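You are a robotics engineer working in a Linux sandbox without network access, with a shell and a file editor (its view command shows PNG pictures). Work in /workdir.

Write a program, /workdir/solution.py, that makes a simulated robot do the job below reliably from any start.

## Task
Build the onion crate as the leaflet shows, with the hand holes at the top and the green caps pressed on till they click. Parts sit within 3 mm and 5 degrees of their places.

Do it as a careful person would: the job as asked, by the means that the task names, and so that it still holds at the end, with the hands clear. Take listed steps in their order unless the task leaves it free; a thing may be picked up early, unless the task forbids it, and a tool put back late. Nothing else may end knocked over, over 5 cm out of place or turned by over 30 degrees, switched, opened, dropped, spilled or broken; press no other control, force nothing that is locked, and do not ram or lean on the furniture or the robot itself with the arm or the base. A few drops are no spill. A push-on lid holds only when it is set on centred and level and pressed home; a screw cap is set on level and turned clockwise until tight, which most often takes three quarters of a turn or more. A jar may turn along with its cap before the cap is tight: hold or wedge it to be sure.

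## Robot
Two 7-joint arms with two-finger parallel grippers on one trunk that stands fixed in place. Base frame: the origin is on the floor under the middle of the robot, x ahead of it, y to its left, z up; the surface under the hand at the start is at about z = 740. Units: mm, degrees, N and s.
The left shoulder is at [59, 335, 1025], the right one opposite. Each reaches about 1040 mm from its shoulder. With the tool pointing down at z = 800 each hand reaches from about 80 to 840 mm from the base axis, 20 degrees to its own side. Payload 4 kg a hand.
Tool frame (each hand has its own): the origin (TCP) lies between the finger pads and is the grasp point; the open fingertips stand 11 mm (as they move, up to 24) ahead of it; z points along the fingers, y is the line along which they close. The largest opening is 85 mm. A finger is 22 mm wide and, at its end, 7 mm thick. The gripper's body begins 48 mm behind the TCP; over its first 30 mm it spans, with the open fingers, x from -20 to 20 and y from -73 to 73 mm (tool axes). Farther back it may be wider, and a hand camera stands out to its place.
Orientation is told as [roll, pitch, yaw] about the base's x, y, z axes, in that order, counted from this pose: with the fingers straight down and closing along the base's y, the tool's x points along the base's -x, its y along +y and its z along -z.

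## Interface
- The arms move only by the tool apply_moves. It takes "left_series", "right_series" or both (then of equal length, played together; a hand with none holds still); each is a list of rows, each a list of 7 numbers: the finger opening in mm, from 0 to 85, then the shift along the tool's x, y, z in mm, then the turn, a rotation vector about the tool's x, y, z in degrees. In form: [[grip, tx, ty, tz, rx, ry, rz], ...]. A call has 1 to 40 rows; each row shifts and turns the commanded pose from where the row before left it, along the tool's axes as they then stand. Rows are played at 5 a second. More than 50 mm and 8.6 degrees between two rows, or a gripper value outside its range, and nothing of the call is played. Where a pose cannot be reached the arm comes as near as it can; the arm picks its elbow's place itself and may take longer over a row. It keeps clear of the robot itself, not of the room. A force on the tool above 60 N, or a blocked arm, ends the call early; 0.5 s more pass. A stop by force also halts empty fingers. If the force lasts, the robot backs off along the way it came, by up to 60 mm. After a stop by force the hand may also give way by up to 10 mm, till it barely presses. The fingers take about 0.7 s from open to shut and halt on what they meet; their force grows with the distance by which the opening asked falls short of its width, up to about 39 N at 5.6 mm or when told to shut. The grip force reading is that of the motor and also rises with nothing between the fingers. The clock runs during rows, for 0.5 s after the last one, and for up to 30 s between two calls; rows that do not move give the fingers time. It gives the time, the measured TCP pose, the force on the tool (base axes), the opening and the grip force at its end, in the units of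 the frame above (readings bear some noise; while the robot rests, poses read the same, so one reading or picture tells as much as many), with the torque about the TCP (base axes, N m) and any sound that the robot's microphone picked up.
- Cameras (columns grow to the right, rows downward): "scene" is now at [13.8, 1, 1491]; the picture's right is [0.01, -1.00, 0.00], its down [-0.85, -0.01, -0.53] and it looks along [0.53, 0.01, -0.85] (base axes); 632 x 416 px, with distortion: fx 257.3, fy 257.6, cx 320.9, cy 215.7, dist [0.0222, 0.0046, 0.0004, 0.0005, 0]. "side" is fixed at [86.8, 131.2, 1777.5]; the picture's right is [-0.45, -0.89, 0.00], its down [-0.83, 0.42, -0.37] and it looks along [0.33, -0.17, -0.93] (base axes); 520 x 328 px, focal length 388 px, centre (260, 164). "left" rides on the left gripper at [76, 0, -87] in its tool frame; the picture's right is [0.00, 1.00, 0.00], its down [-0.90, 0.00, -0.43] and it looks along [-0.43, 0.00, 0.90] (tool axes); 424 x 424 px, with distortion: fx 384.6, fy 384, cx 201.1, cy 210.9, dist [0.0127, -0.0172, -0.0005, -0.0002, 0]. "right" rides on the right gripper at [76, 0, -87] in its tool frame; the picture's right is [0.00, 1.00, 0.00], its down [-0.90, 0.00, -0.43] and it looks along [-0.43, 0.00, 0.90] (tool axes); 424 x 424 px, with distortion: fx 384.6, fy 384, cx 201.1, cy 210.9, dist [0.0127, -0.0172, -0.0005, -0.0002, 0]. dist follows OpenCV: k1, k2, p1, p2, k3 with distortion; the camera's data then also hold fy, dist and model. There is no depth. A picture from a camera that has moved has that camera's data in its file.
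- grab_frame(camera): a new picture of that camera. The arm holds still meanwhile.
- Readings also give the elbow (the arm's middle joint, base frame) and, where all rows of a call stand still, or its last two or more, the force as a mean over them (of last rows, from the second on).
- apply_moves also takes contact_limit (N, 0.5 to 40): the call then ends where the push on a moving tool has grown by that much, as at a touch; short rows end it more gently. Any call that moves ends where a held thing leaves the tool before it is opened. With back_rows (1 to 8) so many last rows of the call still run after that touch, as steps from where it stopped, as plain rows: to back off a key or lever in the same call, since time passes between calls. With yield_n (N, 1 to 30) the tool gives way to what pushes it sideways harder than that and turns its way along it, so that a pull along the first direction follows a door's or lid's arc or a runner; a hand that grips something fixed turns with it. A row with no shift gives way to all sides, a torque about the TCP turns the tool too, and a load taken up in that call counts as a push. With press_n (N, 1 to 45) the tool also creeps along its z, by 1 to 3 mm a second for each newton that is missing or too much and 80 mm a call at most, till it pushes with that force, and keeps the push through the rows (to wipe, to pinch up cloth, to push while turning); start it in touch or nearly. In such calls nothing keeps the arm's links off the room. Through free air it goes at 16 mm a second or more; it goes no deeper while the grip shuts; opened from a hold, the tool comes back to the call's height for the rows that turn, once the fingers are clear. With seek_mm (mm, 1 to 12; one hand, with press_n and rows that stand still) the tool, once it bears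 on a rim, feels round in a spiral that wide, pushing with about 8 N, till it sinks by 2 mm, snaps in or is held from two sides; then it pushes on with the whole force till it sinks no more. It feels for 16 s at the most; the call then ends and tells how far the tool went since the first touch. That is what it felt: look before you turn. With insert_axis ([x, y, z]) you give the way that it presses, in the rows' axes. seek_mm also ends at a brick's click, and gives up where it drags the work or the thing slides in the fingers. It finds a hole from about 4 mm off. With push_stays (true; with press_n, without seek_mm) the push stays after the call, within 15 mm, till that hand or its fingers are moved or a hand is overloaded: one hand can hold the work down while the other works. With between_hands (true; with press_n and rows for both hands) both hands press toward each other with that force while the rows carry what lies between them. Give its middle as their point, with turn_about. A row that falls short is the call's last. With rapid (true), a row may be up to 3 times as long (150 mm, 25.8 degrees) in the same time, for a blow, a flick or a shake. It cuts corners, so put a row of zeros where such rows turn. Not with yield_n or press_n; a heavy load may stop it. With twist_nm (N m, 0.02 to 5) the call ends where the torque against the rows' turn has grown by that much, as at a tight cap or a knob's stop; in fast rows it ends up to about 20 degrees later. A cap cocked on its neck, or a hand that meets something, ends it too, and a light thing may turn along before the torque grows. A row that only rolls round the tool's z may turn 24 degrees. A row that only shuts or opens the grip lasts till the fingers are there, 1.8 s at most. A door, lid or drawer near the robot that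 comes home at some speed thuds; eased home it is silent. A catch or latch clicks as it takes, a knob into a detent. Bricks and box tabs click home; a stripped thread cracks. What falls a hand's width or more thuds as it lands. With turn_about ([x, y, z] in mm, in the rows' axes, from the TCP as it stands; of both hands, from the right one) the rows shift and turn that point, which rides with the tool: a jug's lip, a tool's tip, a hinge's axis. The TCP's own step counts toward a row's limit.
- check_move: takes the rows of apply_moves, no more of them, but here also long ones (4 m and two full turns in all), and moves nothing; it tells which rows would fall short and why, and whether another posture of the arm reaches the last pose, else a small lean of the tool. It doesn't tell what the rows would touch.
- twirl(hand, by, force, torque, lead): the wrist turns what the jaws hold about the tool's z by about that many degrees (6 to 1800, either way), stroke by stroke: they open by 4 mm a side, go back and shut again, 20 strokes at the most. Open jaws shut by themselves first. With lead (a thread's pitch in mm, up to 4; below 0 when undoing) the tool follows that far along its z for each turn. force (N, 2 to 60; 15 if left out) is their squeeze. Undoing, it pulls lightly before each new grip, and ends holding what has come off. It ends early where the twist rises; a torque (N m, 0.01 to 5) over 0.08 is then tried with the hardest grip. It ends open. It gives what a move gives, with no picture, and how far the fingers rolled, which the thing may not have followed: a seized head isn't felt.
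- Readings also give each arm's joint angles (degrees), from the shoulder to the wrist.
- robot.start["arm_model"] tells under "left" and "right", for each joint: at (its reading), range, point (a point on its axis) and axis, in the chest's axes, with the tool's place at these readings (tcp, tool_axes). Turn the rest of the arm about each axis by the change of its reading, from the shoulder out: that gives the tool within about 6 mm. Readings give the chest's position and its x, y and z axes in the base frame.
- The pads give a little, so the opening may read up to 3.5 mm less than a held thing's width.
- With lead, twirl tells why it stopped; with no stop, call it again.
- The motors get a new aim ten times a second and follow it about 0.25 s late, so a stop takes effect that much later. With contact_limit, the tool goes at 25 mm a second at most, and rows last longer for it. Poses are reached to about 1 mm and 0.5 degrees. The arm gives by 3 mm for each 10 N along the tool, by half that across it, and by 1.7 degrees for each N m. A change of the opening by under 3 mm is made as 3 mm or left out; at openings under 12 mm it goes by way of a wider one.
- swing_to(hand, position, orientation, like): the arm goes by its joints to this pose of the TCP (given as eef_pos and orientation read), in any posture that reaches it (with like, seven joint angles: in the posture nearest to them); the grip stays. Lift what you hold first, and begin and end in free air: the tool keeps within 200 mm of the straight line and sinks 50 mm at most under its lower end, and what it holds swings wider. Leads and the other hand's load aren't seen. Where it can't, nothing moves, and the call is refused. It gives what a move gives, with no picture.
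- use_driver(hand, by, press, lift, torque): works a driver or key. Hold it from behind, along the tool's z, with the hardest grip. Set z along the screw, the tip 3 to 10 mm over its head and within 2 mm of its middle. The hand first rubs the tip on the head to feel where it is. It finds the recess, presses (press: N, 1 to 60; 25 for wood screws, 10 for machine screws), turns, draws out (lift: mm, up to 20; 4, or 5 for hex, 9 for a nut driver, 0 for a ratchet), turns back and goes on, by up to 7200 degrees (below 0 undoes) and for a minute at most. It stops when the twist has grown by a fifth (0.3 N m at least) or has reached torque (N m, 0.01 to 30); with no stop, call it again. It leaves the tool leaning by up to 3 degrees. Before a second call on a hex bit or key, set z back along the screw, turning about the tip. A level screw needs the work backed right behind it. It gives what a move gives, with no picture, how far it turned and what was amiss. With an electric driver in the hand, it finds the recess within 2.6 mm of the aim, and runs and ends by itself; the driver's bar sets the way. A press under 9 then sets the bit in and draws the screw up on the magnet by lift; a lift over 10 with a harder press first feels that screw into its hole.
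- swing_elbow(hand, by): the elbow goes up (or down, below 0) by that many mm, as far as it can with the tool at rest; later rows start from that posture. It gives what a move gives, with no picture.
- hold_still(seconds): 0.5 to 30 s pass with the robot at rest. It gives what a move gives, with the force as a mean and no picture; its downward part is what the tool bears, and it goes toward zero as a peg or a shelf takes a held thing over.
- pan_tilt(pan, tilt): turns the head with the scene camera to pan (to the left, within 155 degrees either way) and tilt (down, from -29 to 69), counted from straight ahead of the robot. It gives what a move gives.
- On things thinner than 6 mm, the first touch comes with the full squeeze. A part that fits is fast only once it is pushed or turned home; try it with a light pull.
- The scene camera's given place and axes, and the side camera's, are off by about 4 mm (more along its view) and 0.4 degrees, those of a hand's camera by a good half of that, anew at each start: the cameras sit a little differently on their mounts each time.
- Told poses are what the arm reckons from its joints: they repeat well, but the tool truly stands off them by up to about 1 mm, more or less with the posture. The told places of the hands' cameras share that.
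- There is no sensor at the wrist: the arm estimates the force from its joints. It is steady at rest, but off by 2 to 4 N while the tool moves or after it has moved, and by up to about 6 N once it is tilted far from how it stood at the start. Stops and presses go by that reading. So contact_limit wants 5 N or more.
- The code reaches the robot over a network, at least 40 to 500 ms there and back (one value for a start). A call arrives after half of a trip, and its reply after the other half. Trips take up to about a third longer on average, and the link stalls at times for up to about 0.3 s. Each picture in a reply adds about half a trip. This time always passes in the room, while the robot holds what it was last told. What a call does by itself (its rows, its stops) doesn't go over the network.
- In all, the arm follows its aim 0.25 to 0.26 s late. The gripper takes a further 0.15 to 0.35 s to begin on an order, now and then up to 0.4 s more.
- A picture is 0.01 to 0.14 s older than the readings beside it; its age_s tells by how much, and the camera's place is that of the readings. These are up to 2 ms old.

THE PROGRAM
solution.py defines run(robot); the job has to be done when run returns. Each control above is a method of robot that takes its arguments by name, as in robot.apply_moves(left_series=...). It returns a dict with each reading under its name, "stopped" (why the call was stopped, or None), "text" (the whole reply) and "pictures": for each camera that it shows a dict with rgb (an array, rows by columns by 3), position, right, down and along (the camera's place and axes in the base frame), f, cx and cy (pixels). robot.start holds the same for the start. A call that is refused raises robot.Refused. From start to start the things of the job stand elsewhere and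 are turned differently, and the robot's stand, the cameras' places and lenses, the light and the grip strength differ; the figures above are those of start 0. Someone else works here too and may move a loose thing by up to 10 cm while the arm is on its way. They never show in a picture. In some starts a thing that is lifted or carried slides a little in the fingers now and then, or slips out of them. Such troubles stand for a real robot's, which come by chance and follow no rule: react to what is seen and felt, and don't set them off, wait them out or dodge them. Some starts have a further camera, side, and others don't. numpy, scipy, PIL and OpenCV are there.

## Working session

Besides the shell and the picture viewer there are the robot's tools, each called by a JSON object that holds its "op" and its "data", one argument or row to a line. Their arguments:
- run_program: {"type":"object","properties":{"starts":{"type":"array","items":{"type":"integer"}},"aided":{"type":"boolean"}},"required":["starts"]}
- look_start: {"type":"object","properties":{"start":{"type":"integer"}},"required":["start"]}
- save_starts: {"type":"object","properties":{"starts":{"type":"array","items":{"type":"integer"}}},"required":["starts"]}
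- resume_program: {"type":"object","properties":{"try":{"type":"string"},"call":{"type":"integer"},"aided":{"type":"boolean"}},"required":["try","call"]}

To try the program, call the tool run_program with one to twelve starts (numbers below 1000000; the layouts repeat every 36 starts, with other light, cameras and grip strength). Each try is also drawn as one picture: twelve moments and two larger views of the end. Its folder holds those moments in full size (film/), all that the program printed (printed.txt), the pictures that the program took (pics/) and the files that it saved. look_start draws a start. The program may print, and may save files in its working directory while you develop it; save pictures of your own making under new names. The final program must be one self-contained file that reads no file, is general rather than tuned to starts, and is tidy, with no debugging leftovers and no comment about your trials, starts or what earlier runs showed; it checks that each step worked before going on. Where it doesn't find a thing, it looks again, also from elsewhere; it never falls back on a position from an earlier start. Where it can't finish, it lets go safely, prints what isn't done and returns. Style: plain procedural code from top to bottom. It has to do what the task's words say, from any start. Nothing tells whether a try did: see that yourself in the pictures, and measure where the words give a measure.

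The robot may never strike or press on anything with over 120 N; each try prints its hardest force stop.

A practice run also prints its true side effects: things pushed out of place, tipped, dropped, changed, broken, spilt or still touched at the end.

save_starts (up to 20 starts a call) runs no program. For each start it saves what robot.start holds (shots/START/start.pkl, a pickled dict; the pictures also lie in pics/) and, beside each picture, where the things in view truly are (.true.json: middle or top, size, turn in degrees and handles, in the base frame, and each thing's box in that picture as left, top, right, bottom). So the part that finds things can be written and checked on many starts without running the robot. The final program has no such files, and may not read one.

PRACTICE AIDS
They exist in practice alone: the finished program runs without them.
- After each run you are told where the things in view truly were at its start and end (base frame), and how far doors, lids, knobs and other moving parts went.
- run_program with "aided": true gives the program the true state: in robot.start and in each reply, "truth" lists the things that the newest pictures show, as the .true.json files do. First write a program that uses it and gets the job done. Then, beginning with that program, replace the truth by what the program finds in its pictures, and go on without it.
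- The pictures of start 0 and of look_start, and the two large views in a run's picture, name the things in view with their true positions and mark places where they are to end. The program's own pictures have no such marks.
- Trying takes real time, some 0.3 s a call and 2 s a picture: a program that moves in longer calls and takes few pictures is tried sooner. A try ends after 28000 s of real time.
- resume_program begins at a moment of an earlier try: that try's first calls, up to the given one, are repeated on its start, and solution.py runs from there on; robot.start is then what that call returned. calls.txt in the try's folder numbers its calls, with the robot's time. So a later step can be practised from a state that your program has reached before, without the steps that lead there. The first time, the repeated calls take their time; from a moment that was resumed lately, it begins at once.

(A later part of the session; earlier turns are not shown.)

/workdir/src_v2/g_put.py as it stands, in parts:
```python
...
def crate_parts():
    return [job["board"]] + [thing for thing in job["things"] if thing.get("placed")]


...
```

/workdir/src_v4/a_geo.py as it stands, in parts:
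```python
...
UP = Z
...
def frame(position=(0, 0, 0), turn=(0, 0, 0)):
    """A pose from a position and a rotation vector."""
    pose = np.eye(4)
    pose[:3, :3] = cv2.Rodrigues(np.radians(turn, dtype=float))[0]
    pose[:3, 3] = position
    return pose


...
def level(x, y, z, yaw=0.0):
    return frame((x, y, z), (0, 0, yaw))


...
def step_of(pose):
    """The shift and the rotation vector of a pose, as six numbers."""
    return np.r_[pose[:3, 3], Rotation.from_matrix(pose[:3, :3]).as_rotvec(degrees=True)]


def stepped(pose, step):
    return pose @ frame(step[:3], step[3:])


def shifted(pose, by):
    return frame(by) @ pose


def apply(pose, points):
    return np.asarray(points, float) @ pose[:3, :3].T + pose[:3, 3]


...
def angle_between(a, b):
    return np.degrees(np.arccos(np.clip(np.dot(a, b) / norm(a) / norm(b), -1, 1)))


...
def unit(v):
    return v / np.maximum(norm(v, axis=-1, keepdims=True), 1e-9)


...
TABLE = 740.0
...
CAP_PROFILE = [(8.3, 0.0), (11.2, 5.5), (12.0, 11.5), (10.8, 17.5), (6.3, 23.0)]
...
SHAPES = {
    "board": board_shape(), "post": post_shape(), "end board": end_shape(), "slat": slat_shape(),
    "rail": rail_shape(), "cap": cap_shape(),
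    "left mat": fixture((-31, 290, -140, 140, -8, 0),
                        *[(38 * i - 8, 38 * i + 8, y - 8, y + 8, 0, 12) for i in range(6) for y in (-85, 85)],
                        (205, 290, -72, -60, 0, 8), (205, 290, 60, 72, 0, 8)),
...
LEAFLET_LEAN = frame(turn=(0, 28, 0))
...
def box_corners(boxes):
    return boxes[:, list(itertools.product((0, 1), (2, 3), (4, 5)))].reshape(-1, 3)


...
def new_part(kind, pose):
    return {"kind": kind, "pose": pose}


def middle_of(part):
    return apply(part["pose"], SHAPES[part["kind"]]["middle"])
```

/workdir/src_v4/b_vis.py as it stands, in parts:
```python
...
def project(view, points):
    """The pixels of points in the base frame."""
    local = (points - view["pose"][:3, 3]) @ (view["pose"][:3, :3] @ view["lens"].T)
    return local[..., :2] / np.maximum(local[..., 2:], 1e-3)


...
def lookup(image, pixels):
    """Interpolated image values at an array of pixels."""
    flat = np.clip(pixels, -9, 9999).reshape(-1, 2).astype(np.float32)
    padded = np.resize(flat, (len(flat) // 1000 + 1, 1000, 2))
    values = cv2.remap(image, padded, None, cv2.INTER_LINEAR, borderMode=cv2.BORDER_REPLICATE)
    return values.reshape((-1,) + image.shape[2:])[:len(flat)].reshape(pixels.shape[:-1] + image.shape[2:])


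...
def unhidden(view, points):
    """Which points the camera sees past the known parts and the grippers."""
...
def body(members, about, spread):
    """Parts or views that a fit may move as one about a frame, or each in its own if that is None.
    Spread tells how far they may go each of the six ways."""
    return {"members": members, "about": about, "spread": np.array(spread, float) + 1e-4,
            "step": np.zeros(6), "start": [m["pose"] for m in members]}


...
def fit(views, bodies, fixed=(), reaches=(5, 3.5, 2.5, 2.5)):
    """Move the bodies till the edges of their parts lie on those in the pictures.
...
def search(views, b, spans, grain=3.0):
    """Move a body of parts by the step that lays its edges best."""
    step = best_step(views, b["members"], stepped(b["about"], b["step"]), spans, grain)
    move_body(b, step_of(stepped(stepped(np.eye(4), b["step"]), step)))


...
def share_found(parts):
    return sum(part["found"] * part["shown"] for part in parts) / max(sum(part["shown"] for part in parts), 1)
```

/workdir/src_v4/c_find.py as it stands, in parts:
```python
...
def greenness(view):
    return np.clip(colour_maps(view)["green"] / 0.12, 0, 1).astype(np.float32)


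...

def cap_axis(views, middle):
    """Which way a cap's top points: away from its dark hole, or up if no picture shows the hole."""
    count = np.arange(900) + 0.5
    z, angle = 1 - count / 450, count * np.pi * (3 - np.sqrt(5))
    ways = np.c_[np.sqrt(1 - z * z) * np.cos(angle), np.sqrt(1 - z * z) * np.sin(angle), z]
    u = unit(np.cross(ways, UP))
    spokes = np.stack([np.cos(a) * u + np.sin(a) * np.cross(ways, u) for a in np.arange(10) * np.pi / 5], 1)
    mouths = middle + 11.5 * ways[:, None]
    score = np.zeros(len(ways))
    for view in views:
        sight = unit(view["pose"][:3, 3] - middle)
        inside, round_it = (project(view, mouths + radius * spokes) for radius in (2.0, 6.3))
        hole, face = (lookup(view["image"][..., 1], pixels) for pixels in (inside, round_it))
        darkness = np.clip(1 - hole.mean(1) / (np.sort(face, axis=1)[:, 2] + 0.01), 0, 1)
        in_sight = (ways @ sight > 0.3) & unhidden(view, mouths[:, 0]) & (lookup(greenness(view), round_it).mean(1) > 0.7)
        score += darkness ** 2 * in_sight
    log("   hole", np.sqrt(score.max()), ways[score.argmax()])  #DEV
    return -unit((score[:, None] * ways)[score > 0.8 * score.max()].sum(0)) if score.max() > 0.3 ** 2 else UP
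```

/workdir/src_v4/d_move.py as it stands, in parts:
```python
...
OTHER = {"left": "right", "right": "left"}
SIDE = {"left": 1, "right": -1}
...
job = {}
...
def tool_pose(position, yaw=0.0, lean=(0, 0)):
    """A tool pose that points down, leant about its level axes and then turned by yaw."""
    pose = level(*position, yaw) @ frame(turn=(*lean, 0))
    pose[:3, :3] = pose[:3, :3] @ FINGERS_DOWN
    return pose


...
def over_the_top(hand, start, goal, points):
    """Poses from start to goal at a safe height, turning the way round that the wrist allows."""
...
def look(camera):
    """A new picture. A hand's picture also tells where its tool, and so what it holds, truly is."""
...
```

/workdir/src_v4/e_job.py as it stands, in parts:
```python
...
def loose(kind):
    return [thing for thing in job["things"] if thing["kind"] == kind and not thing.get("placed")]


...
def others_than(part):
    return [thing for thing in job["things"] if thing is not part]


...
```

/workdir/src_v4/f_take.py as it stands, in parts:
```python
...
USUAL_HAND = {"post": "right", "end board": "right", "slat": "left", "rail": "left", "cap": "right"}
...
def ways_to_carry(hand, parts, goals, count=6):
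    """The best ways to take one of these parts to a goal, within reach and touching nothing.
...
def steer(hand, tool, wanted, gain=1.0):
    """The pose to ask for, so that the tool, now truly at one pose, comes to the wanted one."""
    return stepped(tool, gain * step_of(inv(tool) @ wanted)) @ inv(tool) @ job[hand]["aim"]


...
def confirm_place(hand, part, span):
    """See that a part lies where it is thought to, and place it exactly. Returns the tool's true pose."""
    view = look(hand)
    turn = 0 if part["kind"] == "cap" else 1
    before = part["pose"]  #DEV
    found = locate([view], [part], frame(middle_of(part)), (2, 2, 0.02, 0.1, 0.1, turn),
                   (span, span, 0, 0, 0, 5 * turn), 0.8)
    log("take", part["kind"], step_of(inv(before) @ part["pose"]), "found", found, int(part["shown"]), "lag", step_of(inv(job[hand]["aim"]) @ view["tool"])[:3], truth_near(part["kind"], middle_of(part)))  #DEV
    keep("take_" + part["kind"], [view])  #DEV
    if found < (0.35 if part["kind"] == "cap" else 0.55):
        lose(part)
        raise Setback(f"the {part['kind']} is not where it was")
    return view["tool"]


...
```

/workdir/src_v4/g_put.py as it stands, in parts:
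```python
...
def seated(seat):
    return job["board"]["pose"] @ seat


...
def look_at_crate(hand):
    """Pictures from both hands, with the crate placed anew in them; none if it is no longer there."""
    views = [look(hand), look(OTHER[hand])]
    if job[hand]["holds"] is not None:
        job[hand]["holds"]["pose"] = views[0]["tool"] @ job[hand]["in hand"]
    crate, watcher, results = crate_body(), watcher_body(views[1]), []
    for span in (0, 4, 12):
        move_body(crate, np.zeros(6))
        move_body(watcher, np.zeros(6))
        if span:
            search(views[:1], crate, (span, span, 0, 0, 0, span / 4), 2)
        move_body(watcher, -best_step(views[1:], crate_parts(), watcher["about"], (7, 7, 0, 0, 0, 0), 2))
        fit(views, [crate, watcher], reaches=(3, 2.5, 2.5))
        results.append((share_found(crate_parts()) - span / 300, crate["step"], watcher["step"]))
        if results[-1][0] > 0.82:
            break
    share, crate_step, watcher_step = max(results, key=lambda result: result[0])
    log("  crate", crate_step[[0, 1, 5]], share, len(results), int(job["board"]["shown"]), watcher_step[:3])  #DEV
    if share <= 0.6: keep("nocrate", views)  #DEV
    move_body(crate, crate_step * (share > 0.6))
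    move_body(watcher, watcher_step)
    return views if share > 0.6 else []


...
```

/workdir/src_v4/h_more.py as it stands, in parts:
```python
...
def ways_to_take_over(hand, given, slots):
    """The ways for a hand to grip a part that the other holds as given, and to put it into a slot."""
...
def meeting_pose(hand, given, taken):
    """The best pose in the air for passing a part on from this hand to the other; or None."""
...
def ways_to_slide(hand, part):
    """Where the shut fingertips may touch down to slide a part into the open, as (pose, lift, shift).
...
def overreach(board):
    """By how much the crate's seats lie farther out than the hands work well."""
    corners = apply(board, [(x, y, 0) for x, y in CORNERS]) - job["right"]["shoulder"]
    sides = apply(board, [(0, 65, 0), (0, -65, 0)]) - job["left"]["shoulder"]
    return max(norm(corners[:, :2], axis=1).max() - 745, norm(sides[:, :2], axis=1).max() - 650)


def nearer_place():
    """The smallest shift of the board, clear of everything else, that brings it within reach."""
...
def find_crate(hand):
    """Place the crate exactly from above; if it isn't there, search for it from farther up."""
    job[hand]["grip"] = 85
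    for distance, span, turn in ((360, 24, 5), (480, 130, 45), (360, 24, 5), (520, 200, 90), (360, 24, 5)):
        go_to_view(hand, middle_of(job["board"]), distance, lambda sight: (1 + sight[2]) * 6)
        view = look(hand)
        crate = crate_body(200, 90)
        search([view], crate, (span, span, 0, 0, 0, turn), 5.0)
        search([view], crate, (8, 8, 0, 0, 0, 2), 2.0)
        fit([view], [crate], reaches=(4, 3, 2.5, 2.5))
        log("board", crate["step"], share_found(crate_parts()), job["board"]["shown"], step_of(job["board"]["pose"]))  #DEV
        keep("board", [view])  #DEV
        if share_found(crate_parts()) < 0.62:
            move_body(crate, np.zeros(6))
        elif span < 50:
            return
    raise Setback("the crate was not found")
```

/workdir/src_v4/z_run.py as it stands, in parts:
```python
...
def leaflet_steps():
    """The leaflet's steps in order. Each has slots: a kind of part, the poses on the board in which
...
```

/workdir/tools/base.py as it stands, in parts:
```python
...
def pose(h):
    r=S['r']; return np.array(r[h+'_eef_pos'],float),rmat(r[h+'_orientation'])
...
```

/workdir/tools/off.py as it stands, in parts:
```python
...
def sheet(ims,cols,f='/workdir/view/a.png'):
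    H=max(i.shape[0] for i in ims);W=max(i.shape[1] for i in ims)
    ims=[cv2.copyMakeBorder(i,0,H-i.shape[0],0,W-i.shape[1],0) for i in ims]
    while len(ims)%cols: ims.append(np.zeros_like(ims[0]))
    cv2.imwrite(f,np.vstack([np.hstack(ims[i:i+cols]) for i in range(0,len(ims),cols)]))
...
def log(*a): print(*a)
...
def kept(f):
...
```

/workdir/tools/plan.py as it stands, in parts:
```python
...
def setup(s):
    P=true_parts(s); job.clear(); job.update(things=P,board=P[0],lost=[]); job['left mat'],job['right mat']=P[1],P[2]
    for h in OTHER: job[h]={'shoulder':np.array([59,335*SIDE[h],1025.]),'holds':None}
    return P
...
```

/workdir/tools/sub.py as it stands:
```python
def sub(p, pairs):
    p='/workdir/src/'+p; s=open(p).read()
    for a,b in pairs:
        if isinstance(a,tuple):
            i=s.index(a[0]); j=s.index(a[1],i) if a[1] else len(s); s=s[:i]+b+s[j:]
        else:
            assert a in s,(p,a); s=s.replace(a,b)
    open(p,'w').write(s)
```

```bash
cd /workdir; cat > /tmp/e1.py <<'EOF'
exec(open('tools/sub.py').read())
sub('c_find.py', [(('def cap_axis(views, middle):', None), '''def hole_direction(views, middle):
    """Which way a cap's dark hole faces; or None if no picture shows it."""
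    count = np.arange(900) + 0.5
    z, angle = 1 - count / 450, count * np.pi * (3 - np.sqrt(5))
    ways = np.c_[np.sqrt(1 - z * z) * np.cos(angle), np.sqrt(1 - z * z) * np.sin(angle), z]
    u = unit(np.cross(ways, UP))
    spokes = np.stack([np.cos(a) * u + np.sin(a) * np.cross(ways, u) for a in np.arange(10) * np.pi / 5], 1)
    mouths = middle + 11.5 * ways[:, None]
    score = np.zeros(len(ways))
    for view in views:
        sight = unit(view["pose"][:3, 3] - middle)
        inside, round_it = (project(view, mouths + radius * spokes) for radius in (2.0, 6.3))
        hole, face = (lookup(view["image"][..., 1], pixels) for pixels in (inside, round_it))
        darkness = np.clip(1 - hole.mean(1) / (np.sort(face, axis=1)[:, 2] + 0.01), 0, 1)
        in_sight = (ways @ sight > 0.3) & unhidden(view, mouths[:, 0]) & (lookup(greenness(view), round_it).mean(1) > 0.7)
        score += darkness ** 2 * in_sight
    log("   hole", np.sqrt(score.max()), ways[score.argmax()])  #DEV
    return unit((score[:, None] * ways)[score > 0.8 * score.max()].sum(0)) if score.max() > 0.3 ** 2 else None


def outline_misfits(view, middle, axes):
    """How badly a cap's green outline in a picture fits each of these axes, whatever its place and size."""
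    angles = np.arange(72) * np.pi / 36
    normals = np.c_[np.cos(angles), np.sin(angles)] @ np.linalg.svd((middle - view["pose"][:3, 3])[None])[2][1:]
    spokes = normals[::2]
    points = middle + np.arange(8, 17, 0.2)[:, None, None] * spokes
    green = lookup(view["image"], project(view, points)) @ (-0.5, 1, -0.5)
    outside, contrast = green[-8:].mean(0), green[:8].mean(0) - green[-8:].mean(0)
    clear = unhidden(view, points[-1]) & (contrast > 0.015)
    if clear.sum() < 20:
        return np.zeros(len(axes))
    seen = 8 + 0.2 * np.clip((green - outside)[:, clear] / contrast[clear], 0, 1).sum(0)
    along = np.clip(axes @ normals.T, -1, 1)
    extent = np.max([r * np.sqrt(1 - along ** 2) + (z - 11.5) * along for r, z in CAP_PROFILE], axis=0)
    miss = seen - (extent[:, :, None] / np.maximum(normals @ spokes[clear].T, 1e-3)).min(1)
    free = np.c_[spokes[clear], np.ones(len(seen))]
    return np.minimum((miss - miss @ free @ np.linalg.pinv(free)) ** 2, 1).mean(1)


def cap_axis(views, middle):
    """Which way a cap's top points: away from its hole or, if that faces down, as its outline tells."""
    hole = hole_direction(views, middle)
    if hole is not None:
        return -hole
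    axes = np.array([UP] + [(level(0, 0, 0, yaw) @ frame(turn=(0, tilt, 0)))[:3, 2]
                            for tilt in (62, 82) for yaw in range(0, 360, 10)])
    misfits = sum(outline_misfits(view, middle, axes) for view in views)
    log("   outline", np.sqrt(misfits[0] / (misfits[1:].min() + 1e-9)))  #DEV
    return axes[misfits.argmin()] if misfits[0] > 1.25 * misfits.min() else UP


''')])
sub('f_take.py', [
('''    return stepped(tool, gain * step_of(inv(tool) @ wanted)) @ inv(tool) @ job[hand]["aim"]
''', '''    job[hand]["aim"] = tool
    return stepped(tool, gain * step_of(inv(tool) @ wanted))
'''),
('''        view = look(hand)
        fit([view], [body([part], frame(middle_of(part)), (0.5''', '''        view = look(hand)
        part["pose"] = shifted(part["pose"], -view["tool"][:3, 1] * apply(inv(view["tool"]), middle_of(part))[1])
        fit([view], [body([part], frame(middle_of(part)), (0.5'''),
])
sub('h_more.py', [
('''    for distance, span, turn in ((360, 24, 5), (480, 130, 45), (360, 24, 5), (520, 200, 90), (360, 24, 5)):''',
'''    for distance, span, turn, enough in ((360, 24, 5, 0.62), (480, 130, 45, 0.55), (360, 24, 5, 0.52),
                                         (520, 200, 90, 0.5), (360, 24, 5, 0.45)):'''),
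('share_found(crate_parts()) < 0.62:', 'share_found(crate_parts()) < enough:')])
sub('g_put.py', [('share <= 0.6', 'share <= 0.55'), ('share > 0.6', 'share > 0.55')])
EOF
python3 /tmp/e1.py; cat tools/off.py; cat tools/t_pass.py; which gcc cc g++ clang tcc; python3 -c "import numba" ; python3 -c "import mujoco"; python3 -c "import pybullet"; pip list 2>/dev/null | head -40
```

```text
# offline helpers
import sys,glob,pickle,json,numpy as np,cv2
np.set_printoptions(precision=2,suppress=True,linewidth=170)
exec(''.join(open(f).read() for f in sorted(glob.glob('/workdir/src/[a-z]_*.py'))))
def truth(s):
    th={}
    for f in glob.glob(f'/workdir/shots/{s}/pics/*.true.json'):
        for t in json.load(open(f))['things']: th[(t['name'],tuple(t['centre']))]=t
    return list(th.values())
def true_parts(s):
    T=truth(s); g=lambda n:[t for t in T if t['name']==n]
    b=g('bottom board')[0]; board=new_part('board',level(*b['centre'][:2],758,b['yaw']))
    sl=sorted(g('slat')+g('top rail'),key=lambda t:t['centre'][0]); d=np.subtract(sl[-1]['centre'],sl[0]['centre'])
    lm=new_part('left mat',level(*sl[0]['centre'][:2],748,np.degrees(np.arctan2(d[1],d[0]))))
    po=sorted(g('corner post'),key=lambda t:t['centre'][1]); d=np.subtract(po[-1]['centre'],po[0]['centre'])
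    rm=new_part('right mat',level(*np.mean([t['centre'] for t in po],0)[:2],748,np.degrees(np.arctan2(d[1],d[0]))-90))
    P=[board,lm,rm]
    for m in (lm,rm): P+=[new_part(k,m['pose']@q) for k,q in LAID_OUT[m['kind']]]
    return P
def overlay(view,parts,sc=2,rot=None):
    im=cv2.resize((view['image'][:,:,::-1]**0.85*255).astype(np.uint8),None,fx=sc,fy=sc,interpolation=cv2.INTER_CUBIC)
    if parts:
        e=visible_edges(view,parts); off,sure=match_edges(view,e,2.5)
        for p,o,s,w in zip(e['pixels'],off,sure,e['weight']):
            if not w: continue
            c=(0,255,0) if s>0.1 and abs(o)<1 else (0,0,255)
            cv2.circle(im,tuple(np.round((p*sc+(sc-1)/2)*16).astype(int)),12,c,-1,cv2.LINE_AA,4)
    if rot is None: rot=view['camera'] in('left','right')
    return np.ascontiguousarray(im[::-1,::-1]) if rot else im
def sheet(ims,cols,f='/workdir/view/a.png'):
    H=max(i.shape[0] for i in ims);W=max(i.shape[1] for i in ims)
    ims=[cv2.copyMakeBorder(i,0,H-i.shape[0],0,W-i.shape[1],0) for i in ims]
    while len(ims)%cols: ims.append(np.zeros_like(ims[0]))
    cv2.imwrite(f,np.vstack([np.hstack(ims[i:i+cols]) for i in range(0,len(ims),cols)]))
HE0={'right':frame([-1.63,1.02,.49],[-.15,.08,.05]),'left':frame([.12,-2.19,4.88],[-.06,.06,.06])}
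def oldview(f,cam,parts,gap=85):
    p=pickle.load(open(f,'rb')); v=make_view(cam,p,HE0.get(cam,np.eye(4)),parts,[])
    if cam in HE0: v['hands']=[(v['told']@inv(CAMERA_ON_TOOL),hand_boxes(gap)[:10])]
    return v
def log(*a): print(*a)
def keep(*a): pass
def kept(f):
    vs=pickle.load(open(glob.glob(f)[0],'rb'))
    for v in vs: v['image']=cv2.imdecode(v['png'],-1).astype(np.float32)/255; v['parts']=vs[0]['parts']
    for v in vs:
        if 'lens' not in v:
            K=v['lens']=np.array([[v['focal'][0],0,v['centre'][0]],[0,v['focal'][1],v['centre'][1]],[0,0,1.]])
            v['image']=cv2.remap(v['image'],*cv2.initUndistortRectifyMap(K,v['dist'],None,K,v['image'].shape[1::-1],cv2.CV_32FC1),cv2.INTER_CUBIC,borderMode=cv2.BORDER_REPLICATE)
    return vs
__name__='x'
exec(open('/workdir/tools/plan.py').read())
def can_reach(h,p): return True
rng=np.random.default_rng(int(sys.argv[1]))
for n in range(int(sys.argv[2])):
    s=rng.integers(36); P=setup(s)
    for h in OTHER: job[h]['aim']=tool_pose((400,SIDE[h]*520,1080),SIDE[h]*90)
    if overreach(job['board']['pose'])>25: job['board']['pose']=shifted(job['board']['pose'],nearer_place())
    steps=leaflet_steps(); order=[(k,sl) for k,st in enumerate(steps[:-1]) for sl in st]; N=rng.integers(12) if len(sys.argv)<4 else int(sys.argv[3])
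    for k,sl in order[:N]: loose(sl['kind'])[0].update(pose=seated(sl['seats'][0]),placed=True)
    slots=[sl for k,sl in order[N:] if k==order[N][0]]; kind=slots[0]['kind']; part=loose(kind)[0]
    while True:
        home=middle_of(part) if 'h0' not in part else part['h0']; part['h0']=home; c=home+(seated(slots[0]['seats'][0])[:3,3]-home)*rng.uniform(0,1)+rng.normal(0,40,3); c[2]=0
        part['pose']=level(*c,rng.uniform(0,360))@frame(turn=(90,0,0))@frame(turn=(0,0,90*rng.integers(4)*(kind=='post')))@frame(-SHAPES[kind]['middle'])
        for z in (TABLE,MAT,MAT+10,MAT+12,MAT+17,MAT+18,MAT+34):
            part['pose']=shifted(part['pose'],UP*(z+0.3-apply(part['pose'],SHAPES[kind]['wire'])[:,2].min()))
            w=apply(part['pose'],SHAPES[kind]['wire'])
            ok=all(distance_to_boxes(apply(inv(t['pose']),w),SHAPES[t['kind']]['boxes'])>0 and distance_to_boxes(apply(inv(part['pose'])@t['pose'],SHAPES[t['kind']]['wire']),SHAPES[kind]['bounds'])>0 for t in others_than(part))
            if ok: break
        if ok: break
    o=f"{s} N{N} {kind} at {middle_of(part).astype(int)} board {apply(inv(P[0]['pose']),middle_of(part)).astype(int)}:"; t=time.time()
    D=[(h,w) for h in OTHER for sl in slots for w in ways_to_carry(h,[part],lambda p,g:[(0,seated(q)) for q in sl['seats']],1)]
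    o+=' direct %s %.0fs'%([(h[0],round(w['cost'],1)) for h,w in D],time.time()-t); t=time.time()
    R=None; usual=USUAL_HAND[kind]
    for hand in (OTHER[usual],usual):
        G=ways_to_carry(hand,[part],leaving_room,12); o+=' %s%d'%(hand[0],len(G))
        for i,given in enumerate(G):
            for taken in ways_to_take_over(OTHER[hand],given,slots)[:3]:
                m=meeting_pose(hand,given,taken)
                if m is not None: R=1; o+=' pass %d c%.1f w%d %s / c%.1f %s lean %d lift %d; rolls %d %d'%(i,given['cost'],given['how']['width'],given['grasp'][:3,3].astype(int),taken['cost'],taken['grasp'][:3,3].astype(int),angle_between(taken['grasp'][:3,2],-UP),taken['room'][1],posture(hand,m@given['grasp'])['roll'],posture(OTHER[hand],m@taken['grasp'])['roll']); break
            if R: break
        if R: break
    if not R and not D:
        o+=' (%.0fs)'%(time.time()-t); t=time.time()
        def park(h): pass
        def touch(h,p): return False
        def let_go(h): pass
        o+=' DRAG %s'%slide_into_the_open(part)
    if not R and not D: pickle.dump((job['things'],slots,part),open('/tmp/case_%s_%d.pkl'%(sys.argv[1],n),'wb')); o+=' case %s_%d'%(sys.argv[1],n)
    print(o,'' if R else 'NOPASS','%.0fs'%(time.time()-t),flush=True)which: no gcc in (/usr/local/sbin:/usr/local/bin:/usr/sbin:/usr/bin:/sbin:/bin)
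which: no cc in (/usr/local/sbin:/usr/local/bin:/usr/sbin:/usr/bin:/sbin:/bin)
which: no g++ in (/usr/local/sbin:/usr/local/bin:/usr/sbin:/usr/bin:/sbin:/bin)
which: no clang in (/usr/local/sbin:/usr/local/bin:/usr/sbin:/usr/bin:/sbin:/bin)
which: no tcc in (/usr/local/sbin:/usr/local/bin:/usr/sbin:/usr/bin:/sbin:/bin)
Traceback (most recent call last):
  File "<string>", line 1, in <module>
    import numba
ModuleNotFoundError: No module named 'numba'
Traceback (most recent call last):
  File "<string>", line 1, in <module>
    import pybullet
ModuleNotFoundError: No module named 'pybullet'
```

```bash
cd /workdir; python3 -c "import mujoco; print(mujoco.__version__)"; cat tools/plan.py; cat > /tmp/t.py <<'EOF'
exec(open('/workdir/tools/off.py').read())
import re
def log(*a):
    global L; L=a
n=0
for d in sorted(glob.glob('/workdir/runs/0[12][0189]_*')):
    if not glob.glob(d+'/log.txt'): continue
    lines=[l for l in open(d+'/log.txt') if re.match(r'\s*[\d.]+ cap \[',l) or '   green' in l]
    files=sorted(f for f in glob.glob(d+'/k*_cap.pkl') if re.search(r'k\d+_cap.pkl',f))
    res=[]
    for i,l in enumerate(lines):
        if 'green' in l: res.append(lines[i+1] if i+1<len(lines) and 'green' not in lines[i+1] else None)
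    if len(res)!=len(files): continue
    for f,l in zip(files,res):
        if l is None: continue
        m=np.array([float(x) for x in re.search(r'\[(.*?)\]',l).group(1).split()]); tilt=float(l.split('tilt')[1].split()[0])
        vs=kept(f)
        for v in vs: v['parts']=[p for p in v['parts'] if p['kind']!='cap' or norm(middle_of(p)-m)>20]
        a=cap_axis(vs,m); t=angle_between(a,UP)
        print(f.split('/')[-2][2:],f.split('/')[-1][:4],'%d->%d'%(tilt,t),L[0].strip(),'%.2f'%L[1],end=' | ' if n%4<3 else '\n'); n+=1
EOF
python3 /tmp/t.py
```

```text
3.10.0
exec(open('/workdir/tools/off.py').read())
import time
def setup(s):
    P=true_parts(s); job.clear(); job.update(things=P,board=P[0],lost=[]); job['left mat'],job['right mat']=P[1],P[2]
    for h in OTHER: job[h]={'shoulder':np.array([59,335*SIDE[h],1025.]),'holds':None}
    return P
if __name__=='__main__':
  for s in [int(a) for a in sys.argv[1:]] or range(36):
    P=setup(s); o=''; t=time.time()
    for step in leaflet_steps()[:-1]:
        hand=USUAL_HAND[step[0]['kind']]
        for slot in sorted(step,key=lambda slot: norm(seated(slot["seats"][0])[:3, 3] - job[hand]["shoulder"])):
            parts=loose(slot['kind'])
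            W=ways_to_carry(hand,parts,lambda p,g:[(0,seated(q)) for q in slot['seats']])
            if W: w=W[0]; o+=' %3.0f/%.1f/%d'%(yaw_and_lean(w['grasp'])[1][1],w['cost'],w['room'][1])
            else: w={'part':parts[0],'goal':seated(slot['seats'][0])}; o+='  XXXXXX'
            w['part'].update(pose=w['goal'],placed=True)
        o+=' |'
    print('%2d'%s,P[0]['pose'][:2,3].astype(int),o,'%.0fs'%(time.time()-t),flush=True)
8_start0 k089 0->0 outline 0.77 | 8_start0 k095 0->0 outline 0.72 | 8_start0 k100 0->0 outline 0.72 | 8_start0 k106 0->0 outline 0.62
8_start0 k112 0->0 outline 0.59 | 8_start7 k117 180->177 hole 1.42 | 8_start7 k121 0->0 outline 0.74 | 8_start7 k126 133->136 hole 1.47
8_start7 k128 82->79 hole 0.64 | 8_start7 k130 0->0 outline 0.75 | 8_start7 k136 0->0 outline 0.66 | 0_start16 k084 0->0 outline 0.53
0_start16 k091 0->0 outline 0.54 | 0_start16 k097 0->0 outline 0.54 | 0_start16 k103 0->0 outline 0.52 | 0_start21 k083 0->0 outline 0.77
0_start21 k091 0->0 outline 0.54 | 0_start21 k096 0->0 outline 0.53 | 0_start21 k102 0->0 outline 0.55 | 0_start21 k108 0->0 outline 0.79
0_start31 k080 0->0 outline 0.58 | 0_start31 k085 0->0 outline 0.71 | 0_start31 k090 0->0 outline 0.66 | 0_start31 k099 0->0 outline 0.68
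0_start31 k104 124->137 hole 1.07 | 0_start31 k106 160->157 hole 1.56 | 0_start31 k108 110->109 hole 0.74 | 0_start31 k110 0->0 outline 0.61
0_start35 k098 0->0 outline 0.67 | 0_start35 k105 0->0 outline 0.59 | 0_start35 k111 0->0 outline 0.55 | 0_start35 k114 130->137 hole 1.04
0_start35 k116 92->87 hole 0.51 | 0_start35 k118 0->0 outline 0.70 | 0_start35 k123 0->0 outline 0.39 | 0_start35 k125 0->62 outline 1.50
0_start35 k127 135->138 hole 1.22 | 0_start35 k129 116->115 hole 0.87 | 0_start35 k131 0->0 outline 0.53 | 1_start37 k078 0->0 outline 0.64
1_start37 k083 0->0 outline 0.58 | 1_start37 k088 0->0 outline 0.69 | 1_start37 k093 0->0 outline 0.48 | 1_start47 k079 0->0 outline 0.60
1_start47 k084 0->0 outline 0.59 | 1_start47 k090 0->0 outline 0.56 | 1_start47 k095 0->0 outline 0.51 | 1_start49 k084 0->0 outline 0.64
1_start49 k089 0->0 outline 0.60 | 1_start49 k094 0->0 outline 0.59 | 1_start49 k099 0->0 outline 0.56 | 1_start56 k089 0->0 outline 0.73
1_start56 k095 0->0 outline 0.73 | 1_start56 k098 0->0 outline 0.79 | 1_start56 k107 0->0 outline 0.65 | 1_start56 k113 0->0 outline 0.59
1_start58 k086 0->0 outline 0.69 | 1_start58 k093 0->0 outline 0.67 | 1_start58 k098 0->0 outline 0.50 | 1_start58 k105 0->0 outline 0.65
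1_start60 k083 0->0 outline 0.67 | 1_start60 k088 0->0 outline 0.60 | 1_start60 k093 0->0 outline 0.50 | 1_start60 k098 0->0 outline 0.49
1_start69 k083 84->0 outline 1.11 | 1_start69 k086 0->61 outline 1.92 | 1_start69 k123 0->61 outline 2.15 | 1_start69 k169 0->61 outline 1.99
1_start69 k214 0->61 outline 2.14 | 1_start69 k259 0->61 outline 1.91 | 1_start69 k308 0->61 outline 1.82 | 1_start69 k355 101->94 hole 0.70
1_start69 k358 0->0 outline 0.67 | 1_start69 k364 0->0 outline 0.62 | 1_start69 k421 0->0 outline 0.55 | 1_start69 k427 0->0 outline 0.76
1_start69 k432 0->0 outline 0.54 | 
```

```bash
cd /workdir; python3 - <<'EOF'
exec(open('tools/sub.py').read())
sub('c_find.py', [('return axes[misfits.argmin()] if misfits[0] > 1.25 * misfits.min() else UP','return axes[misfits.argmin()]')])
EOF
cat > tools/drops.py <<'EOF'
# drops.py seed n : own physics model of dropped parts -> /tmp/drops_<seed>.pkl
__name__='x'
exec(open('/workdir/tools/plan.py').read())
import mujoco, copy
def geoms(t, local=False):
    o=''
    for b in SHAPES[t['kind']]['boxes']:
        c=(b[0::2]+b[1::2])/2; h=(b[1::2]-b[0::2])/2
        P=frame(c) if local else t['pose']@frame(c); q=Rotation.from_matrix(P[:3,:3]).as_quat()[[3,0,1,2]]
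        o+='<geom type="box" size="%s" pos="%s" quat="%s"/>'%tuple(' '.join(map(str,v)) for v in (h/1e3,P[:3,3]/1e3,q))
    return o
def fall(part,things,v,w):
    xml='<mujoco><option timestep="0.001" cone="elliptic"/><default><geom friction="0.55" density="500" solref="0.005 1"/></default><worldbody><geom type="plane" size="2 2 1" pos="0 0 0.74"/>'+''.join(geoms(t) for t in things)+'<body><freejoint/>'+geoms(part,True)+'</body></worldbody></mujoco>'
    m=mujoco.MjModel.from_xml_string(xml); d=mujoco.MjData(m)
    d.qpos[:3]=part['pose'][:3,3]/1e3; d.qpos[3:]=Rotation.from_matrix(part['pose'][:3,:3]).as_quat()[[3,0,1,2]]
    wl=part['pose'][:3,:3].T@w; d.qvel[3:]=wl; d.qvel[:3]=v/1e3+np.cross(w,part['pose'][:3,3]-middle_of(part))/1e3
    mujoco.mj_step(m,d,2500)
    P=np.eye(4); P[:3,3]=d.qpos[:3]*1e3; P[:3,:3]=Rotation.from_quat(d.qpos[[4,5,6,3]]).as_matrix(); return P
rng=np.random.default_rng(int(sys.argv[1])); out=[]
for n in range(int(sys.argv[2])):
    s=rng.integers(36); P=setup(s); b=P[0]['pose']
    job['leaflet']=new_part('leaflet',level(b[0,3]+190,b[1,3],TABLE)@LEAFLET_LEAN); 
    if overreach(b)>25: job['board']['pose']=shifted(b,nearer_place())
    P.append(job['leaflet'])
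    for p in P: p['home']=p['pose']
    steps=leaflet_steps(); order=[(k,sl) for k,st in enumerate(steps[:-1]) for sl in st]; N=rng.integers(14)
    for k,sl in order[:N]: min(loose(sl['kind']),key=lambda p:p['pose'][0,3]*rng.choice([1,1,1,-1])).update(pose=seated(sl['seats'][0]),placed=True)
    slots=[sl for k,sl in order[N:] if k==order[N][0]]; kind=slots[0]['kind']; hand=USUAL_HAND[kind]
    W=ways_to_carry(hand,loose(kind),lambda p,g:[(0,seated(q)) for q in slots[0]['seats']],1)
    if not W: continue
    w=W[0]; part=w['part']; put=w['goal']@w['grasp']
    path=[shifted(w['pick'],UP*z) for z in (8,16,24)]; top=over_the_top(hand,w['pick'],put,w['points'])
    path+=list(np.linspace(path[-1],top[0],4)[1:-1])+top
    i=rng.integers(3,min(13,len(path)-1)) if rng.random()<0.6 else rng.integers(3,len(path)-1)
    t=rng.random(); pose=path[i].copy(); pose[:3,3]+=t*(path[i+1]-path[i])[:3,3]
    part['pose']=pose@inv(w['grasp'])@frame(turn=rng.normal(0,2,3)); v=(path[i+1]-path[i])[:3,3]*5*rng.uniform(0.3,1)+rng.normal(0,20,3)
    part['pose']=fall(part,others_than(part),v,rng.normal(0,0.8,3)+pose[:3,1]*rng.normal(0,1.5))
    if kind in ("slat", "rail") and part["pose"][2, 2] < 0: part['pose']=part["pose"] @ frame(2 * SHAPES[kind]["middle"], (180, 0, 0))
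    part['stray']=True
    out.append(copy.deepcopy((dict(job),order[N:],part,s,N,i)))
pickle.dump(out,open('/tmp/drops_%s.pkl'%sys.argv[1],'wb')); print(len(out))
EOF
python3 - <<'EOF'
import pickle,numpy as np,glob
for f in sorted(glob.glob('/workdir/runs/021_*')):
    s=sorted(glob.glob(f+'/s0*.pkl'))[0]; j,_=pickle.load(open(s,'rb'))
    print(f[-2:], j['board']['pose'][:2,3].round(), j['leaflet']['pose'][:2,3].round(), j['left mat']['pose'][:2,3].round(), j['right mat']['pose'][:2,3].round(), [t['pose'][:2,3].round().tolist() for t in j['things'] if t['kind']=='cap'])
EOF
time python3 tools/drops.py 1 120
```

```text
37 [478.  41.] [690.   2.] [310. 334.] [ 415. -264.] [[322.0, -282.0], [338.0, -350.0], [350.0, -158.0], [500.0, -132.0]]
47 [635. 130.] [830.  71.] [463. 418.] [ 563. -153.] [[455.0, -75.0], [480.0, -248.0], [522.0, -132.0], [598.0, -285.0]]
49 [648.  81.] [836. 172.] [464. 412.] [ 551. -220.] [[418.0, -252.0], [422.0, -302.0], [428.0, -122.0], [455.0, -50.0]]
56 [591.  -6.] [784.  46.] [412. 277.] [ 515. -317.] [[428.0, -385.0], [482.0, -268.0], [562.0, -338.0], [578.0, -430.0]]
58 [588.  -4.] [ 786. -106.] [411. 287.] [ 512. -311.] [[405.0, -235.0], [435.0, -278.0], [452.0, -400.0]]
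60 [590.  84.] [790.  65.] [410. 370.] [ 509. -207.] [[390.0, -252.0], [392.0, -330.0], [428.0, -72.0], [468.0, -140.0]]
64 [624.  35.] [788.  64.] [460. 321.] [ 551. -266.] [[428.0, -132.0], [430.0, -225.0], [455.0, -398.0], [468.0, -298.0]]
69 [573.  84.] [725.  55.] [360. 392.] [ 461. -211.] [[372.0, -168.0], [372.0, -78.0], [392.0, -272.0], [478.0, -348.0]]
120
real	1m5.306s
user	1m5.258s
sys	0m0.124s
```

View /workdir/start0/pics/000_scene.png

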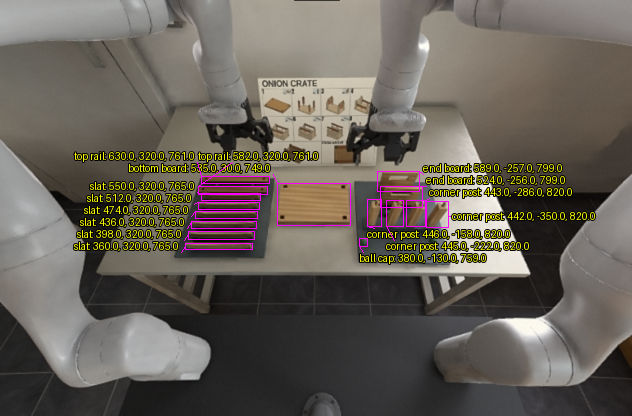

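```bash
cd /workdir; cat > tools/t_drops.py <<'EOF'
# t_drops.py seed first step [ids]
__name__='x'
exec(open('/workdir/tools/plan.py').read())
def can_reach(h,p): return True
def log(*a): pass
def describe(part):
    R=part['pose'][:3,:3]; k=part['kind']; long=R[:,2 if k=='post' else 0]; y=R[:,1]
    return '%s at %s onboard %s long %.0f ytilt %.0f'%(k,middle_of(part).astype(int),apply(inv(job['board']['pose']),middle_of(part)).astype(int),np.degrees(np.arcsin(abs(long[2]))),np.degrees(np.arcsin(min(abs(y[2]),1))))
def plan(part,slots):
    usual=USUAL_HAND[part['kind']]
    for h in (usual,OTHER[usual]):
        for sl in slots:
            W=ways_to_carry(h,[part],lambda p,g:[(0,seated(q)) for q in sl['seats']],1)
            if W: return 'direct %s %.1f lift %d'%(h,W[0]['cost'],W[0]['room'][1])
    for hand in (OTHER[usual],usual):
        for i,given in enumerate(ways_to_carry(hand,[part],leaving_room,12)):
            for taken in ways_to_take_over(OTHER[hand],given,slots)[:3]:
                if meeting_pose(hand,given,taken) is not None: return 'pass %s %.1f w%d lift %d'%(hand,given['cost'],given['how']['width'],given['room'][1])
def load(case):
    j,order,part,s,N,i=case; job.clear(); job.update(j)
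    for h in OTHER: job[h]['aim']=tool_pose((400,SIDE[h]*520,1080),SIDE[h]*90)
    return order,part
def last_resort(part):
    hand = "left" if middle_of(part)[1] > 0 else "right"
    w=next(ways_to_slide(hand,part),None)
    return w and 'slide %s'%('push' if w[1]>0 else 'drag')
if len(sys.argv)>3:
  cases=pickle.load(open('/tmp/drops_%s.pkl'%sys.argv[1],'rb'))
  for n in [int(a) for a in sys.argv[4:]][int(sys.argv[2])::int(sys.argv[3])] or range(int(sys.argv[2]),len(cases),int(sys.argv[3])):
    order,part=load(cases[n]); t=time.time(); kind=part['kind']; o='%d L%d N%d row%d '%(n,*cases[n][3:])+describe(part)+': '
    while True:
        slots=[sl for k,sl in order if k==order[0][0]]
        r=plan(part,slots); rest=[p for p in loose(kind) if p is not part]
        if r or not rest: break
        o+='- '
        for p in rest: p.update(pose=seated(order.pop(0)[1]['seats'][0]),placed=True)
    print(o,r or last_resort(part) or 'NONE','%.0fs'%(time.time()-t),flush=True)
EOF
export OMP_NUM_THREADS=1 OPENBLAS_NUM_THREADS=1; (timeout 560 python3 tools/t_drops.py 1 0 2 > /tmp/d0.txt & timeout 560 python3 tools/t_drops.py 1 1 2 > /tmp/d1.txt; wait); cat /tmp/d[01].txt | wc -l; cat /tmp/d[01].txt | sed 's/.*: //; s/- //g' | awk '{print $1, ($1=="slide"?$2:"")}' | sort | uniq -c; cat /tmp/d[01].txt | grep -E "NONE|slide" | sort -n
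```

```text
120
      6 NONE 
     65 direct 
     46 pass 
      1 slide drag
      2 slide push
0 L17 N7 row9 slat at [361 241 764] onboard [-117 -123    6] long 6 ytilt 40: -  NONE 0s
17 L33 N5 row32 end board at [537 160 797] onboard [-85  12  39] long 0 ytilt 44:  NONE 0s
25 L20 N13 row12 rail at [518  49 828] onboard [-45 -31  70] long 34 ytilt 2:  slide push 15s
37 L5 N11 row8 slat at [400 302 760] onboard [-235  -99    2] long 1 ytilt 52:  NONE 0s
42 L3 N3 row5 post at [521 -60 756] onboard [135 -28  -1] long 1 ytilt 20:  slide drag 2s
46 L20 N4 row12 end board at [ 560 -146  758] onboard [151   6   0] long 3 ytilt 84: -  NONE 4s
59 L28 N13 row6 rail at [631 249 763] onboard [-210   79    5] long 2 ytilt 38:  NONE 0s
77 L27 N11 row6 slat at [370 282 759] onboard [-245 -137    1] long 0 ytilt 61:  NONE 1s
117 L20 N0 row16 post at [ 506 -151  751] onboard [154 -46  -6] long 0 ytilt 0: -  slide push 4s
```

```bash
cd /workdir; cat > tools/draw_case.py <<'EOF'
__name__='x'
exec(open('/workdir/tools/plan.py').read())
def draw(things,part,az,el,sc=1.25,extra=[]):
    im=np.full((400,480,3),255,np.uint8); c=middle_of(part)
    R=(frame(turn=(-el,0,0))@level(0,0,0,az))[:3,:3]; faces=[]
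    for t,boxes,col in [(t,SHAPES[t['kind']]['boxes'],(0,0,255) if t is part else (200,200,200) if 'mat' in t['kind'] or t['kind']=='leaflet' else (90,160,210)) for t in things]+extra:
        for bi,b in enumerate(boxes):
            P=(apply(t['pose'],box_corners(b[None]))-c)@R.T
            for f in ((0,1,3,2),(4,5,7,6),(0,1,5,4),(2,3,7,6),(0,2,6,4),(1,3,7,5)):
                faces.append((P[list(f),2].mean()-(2000 if t['kind'] in('left mat','right mat','board') and bi==0 else 0),P[list(f),:2],col))
    for z,p,col in sorted(faces,key=lambda f:f[0]):
        q=(p*(sc,-sc)+(240,200)).astype(np.int32); cv2.fillPoly(im,[q],col); cv2.polylines(im,[q],True,(0,0,0),1)
    return im
if len(sys.argv)>2:
  cases=pickle.load(open('/tmp/drops_%s.pkl'%sys.argv[1],'rb')); ims=[]
  for n in sys.argv[2:]:
    j,order,part=cases[int(n)][:3]; im=draw(j['things'],part,90,25); cv2.putText(im,n,(3,20),0,0.7,(255,0,0),2); ims.append(im)
  sheet(ims,3)
EOF
python3 tools/draw_case.py 1 0 17 25 37 42 46 59 77 117
```

```text
(no output)
```

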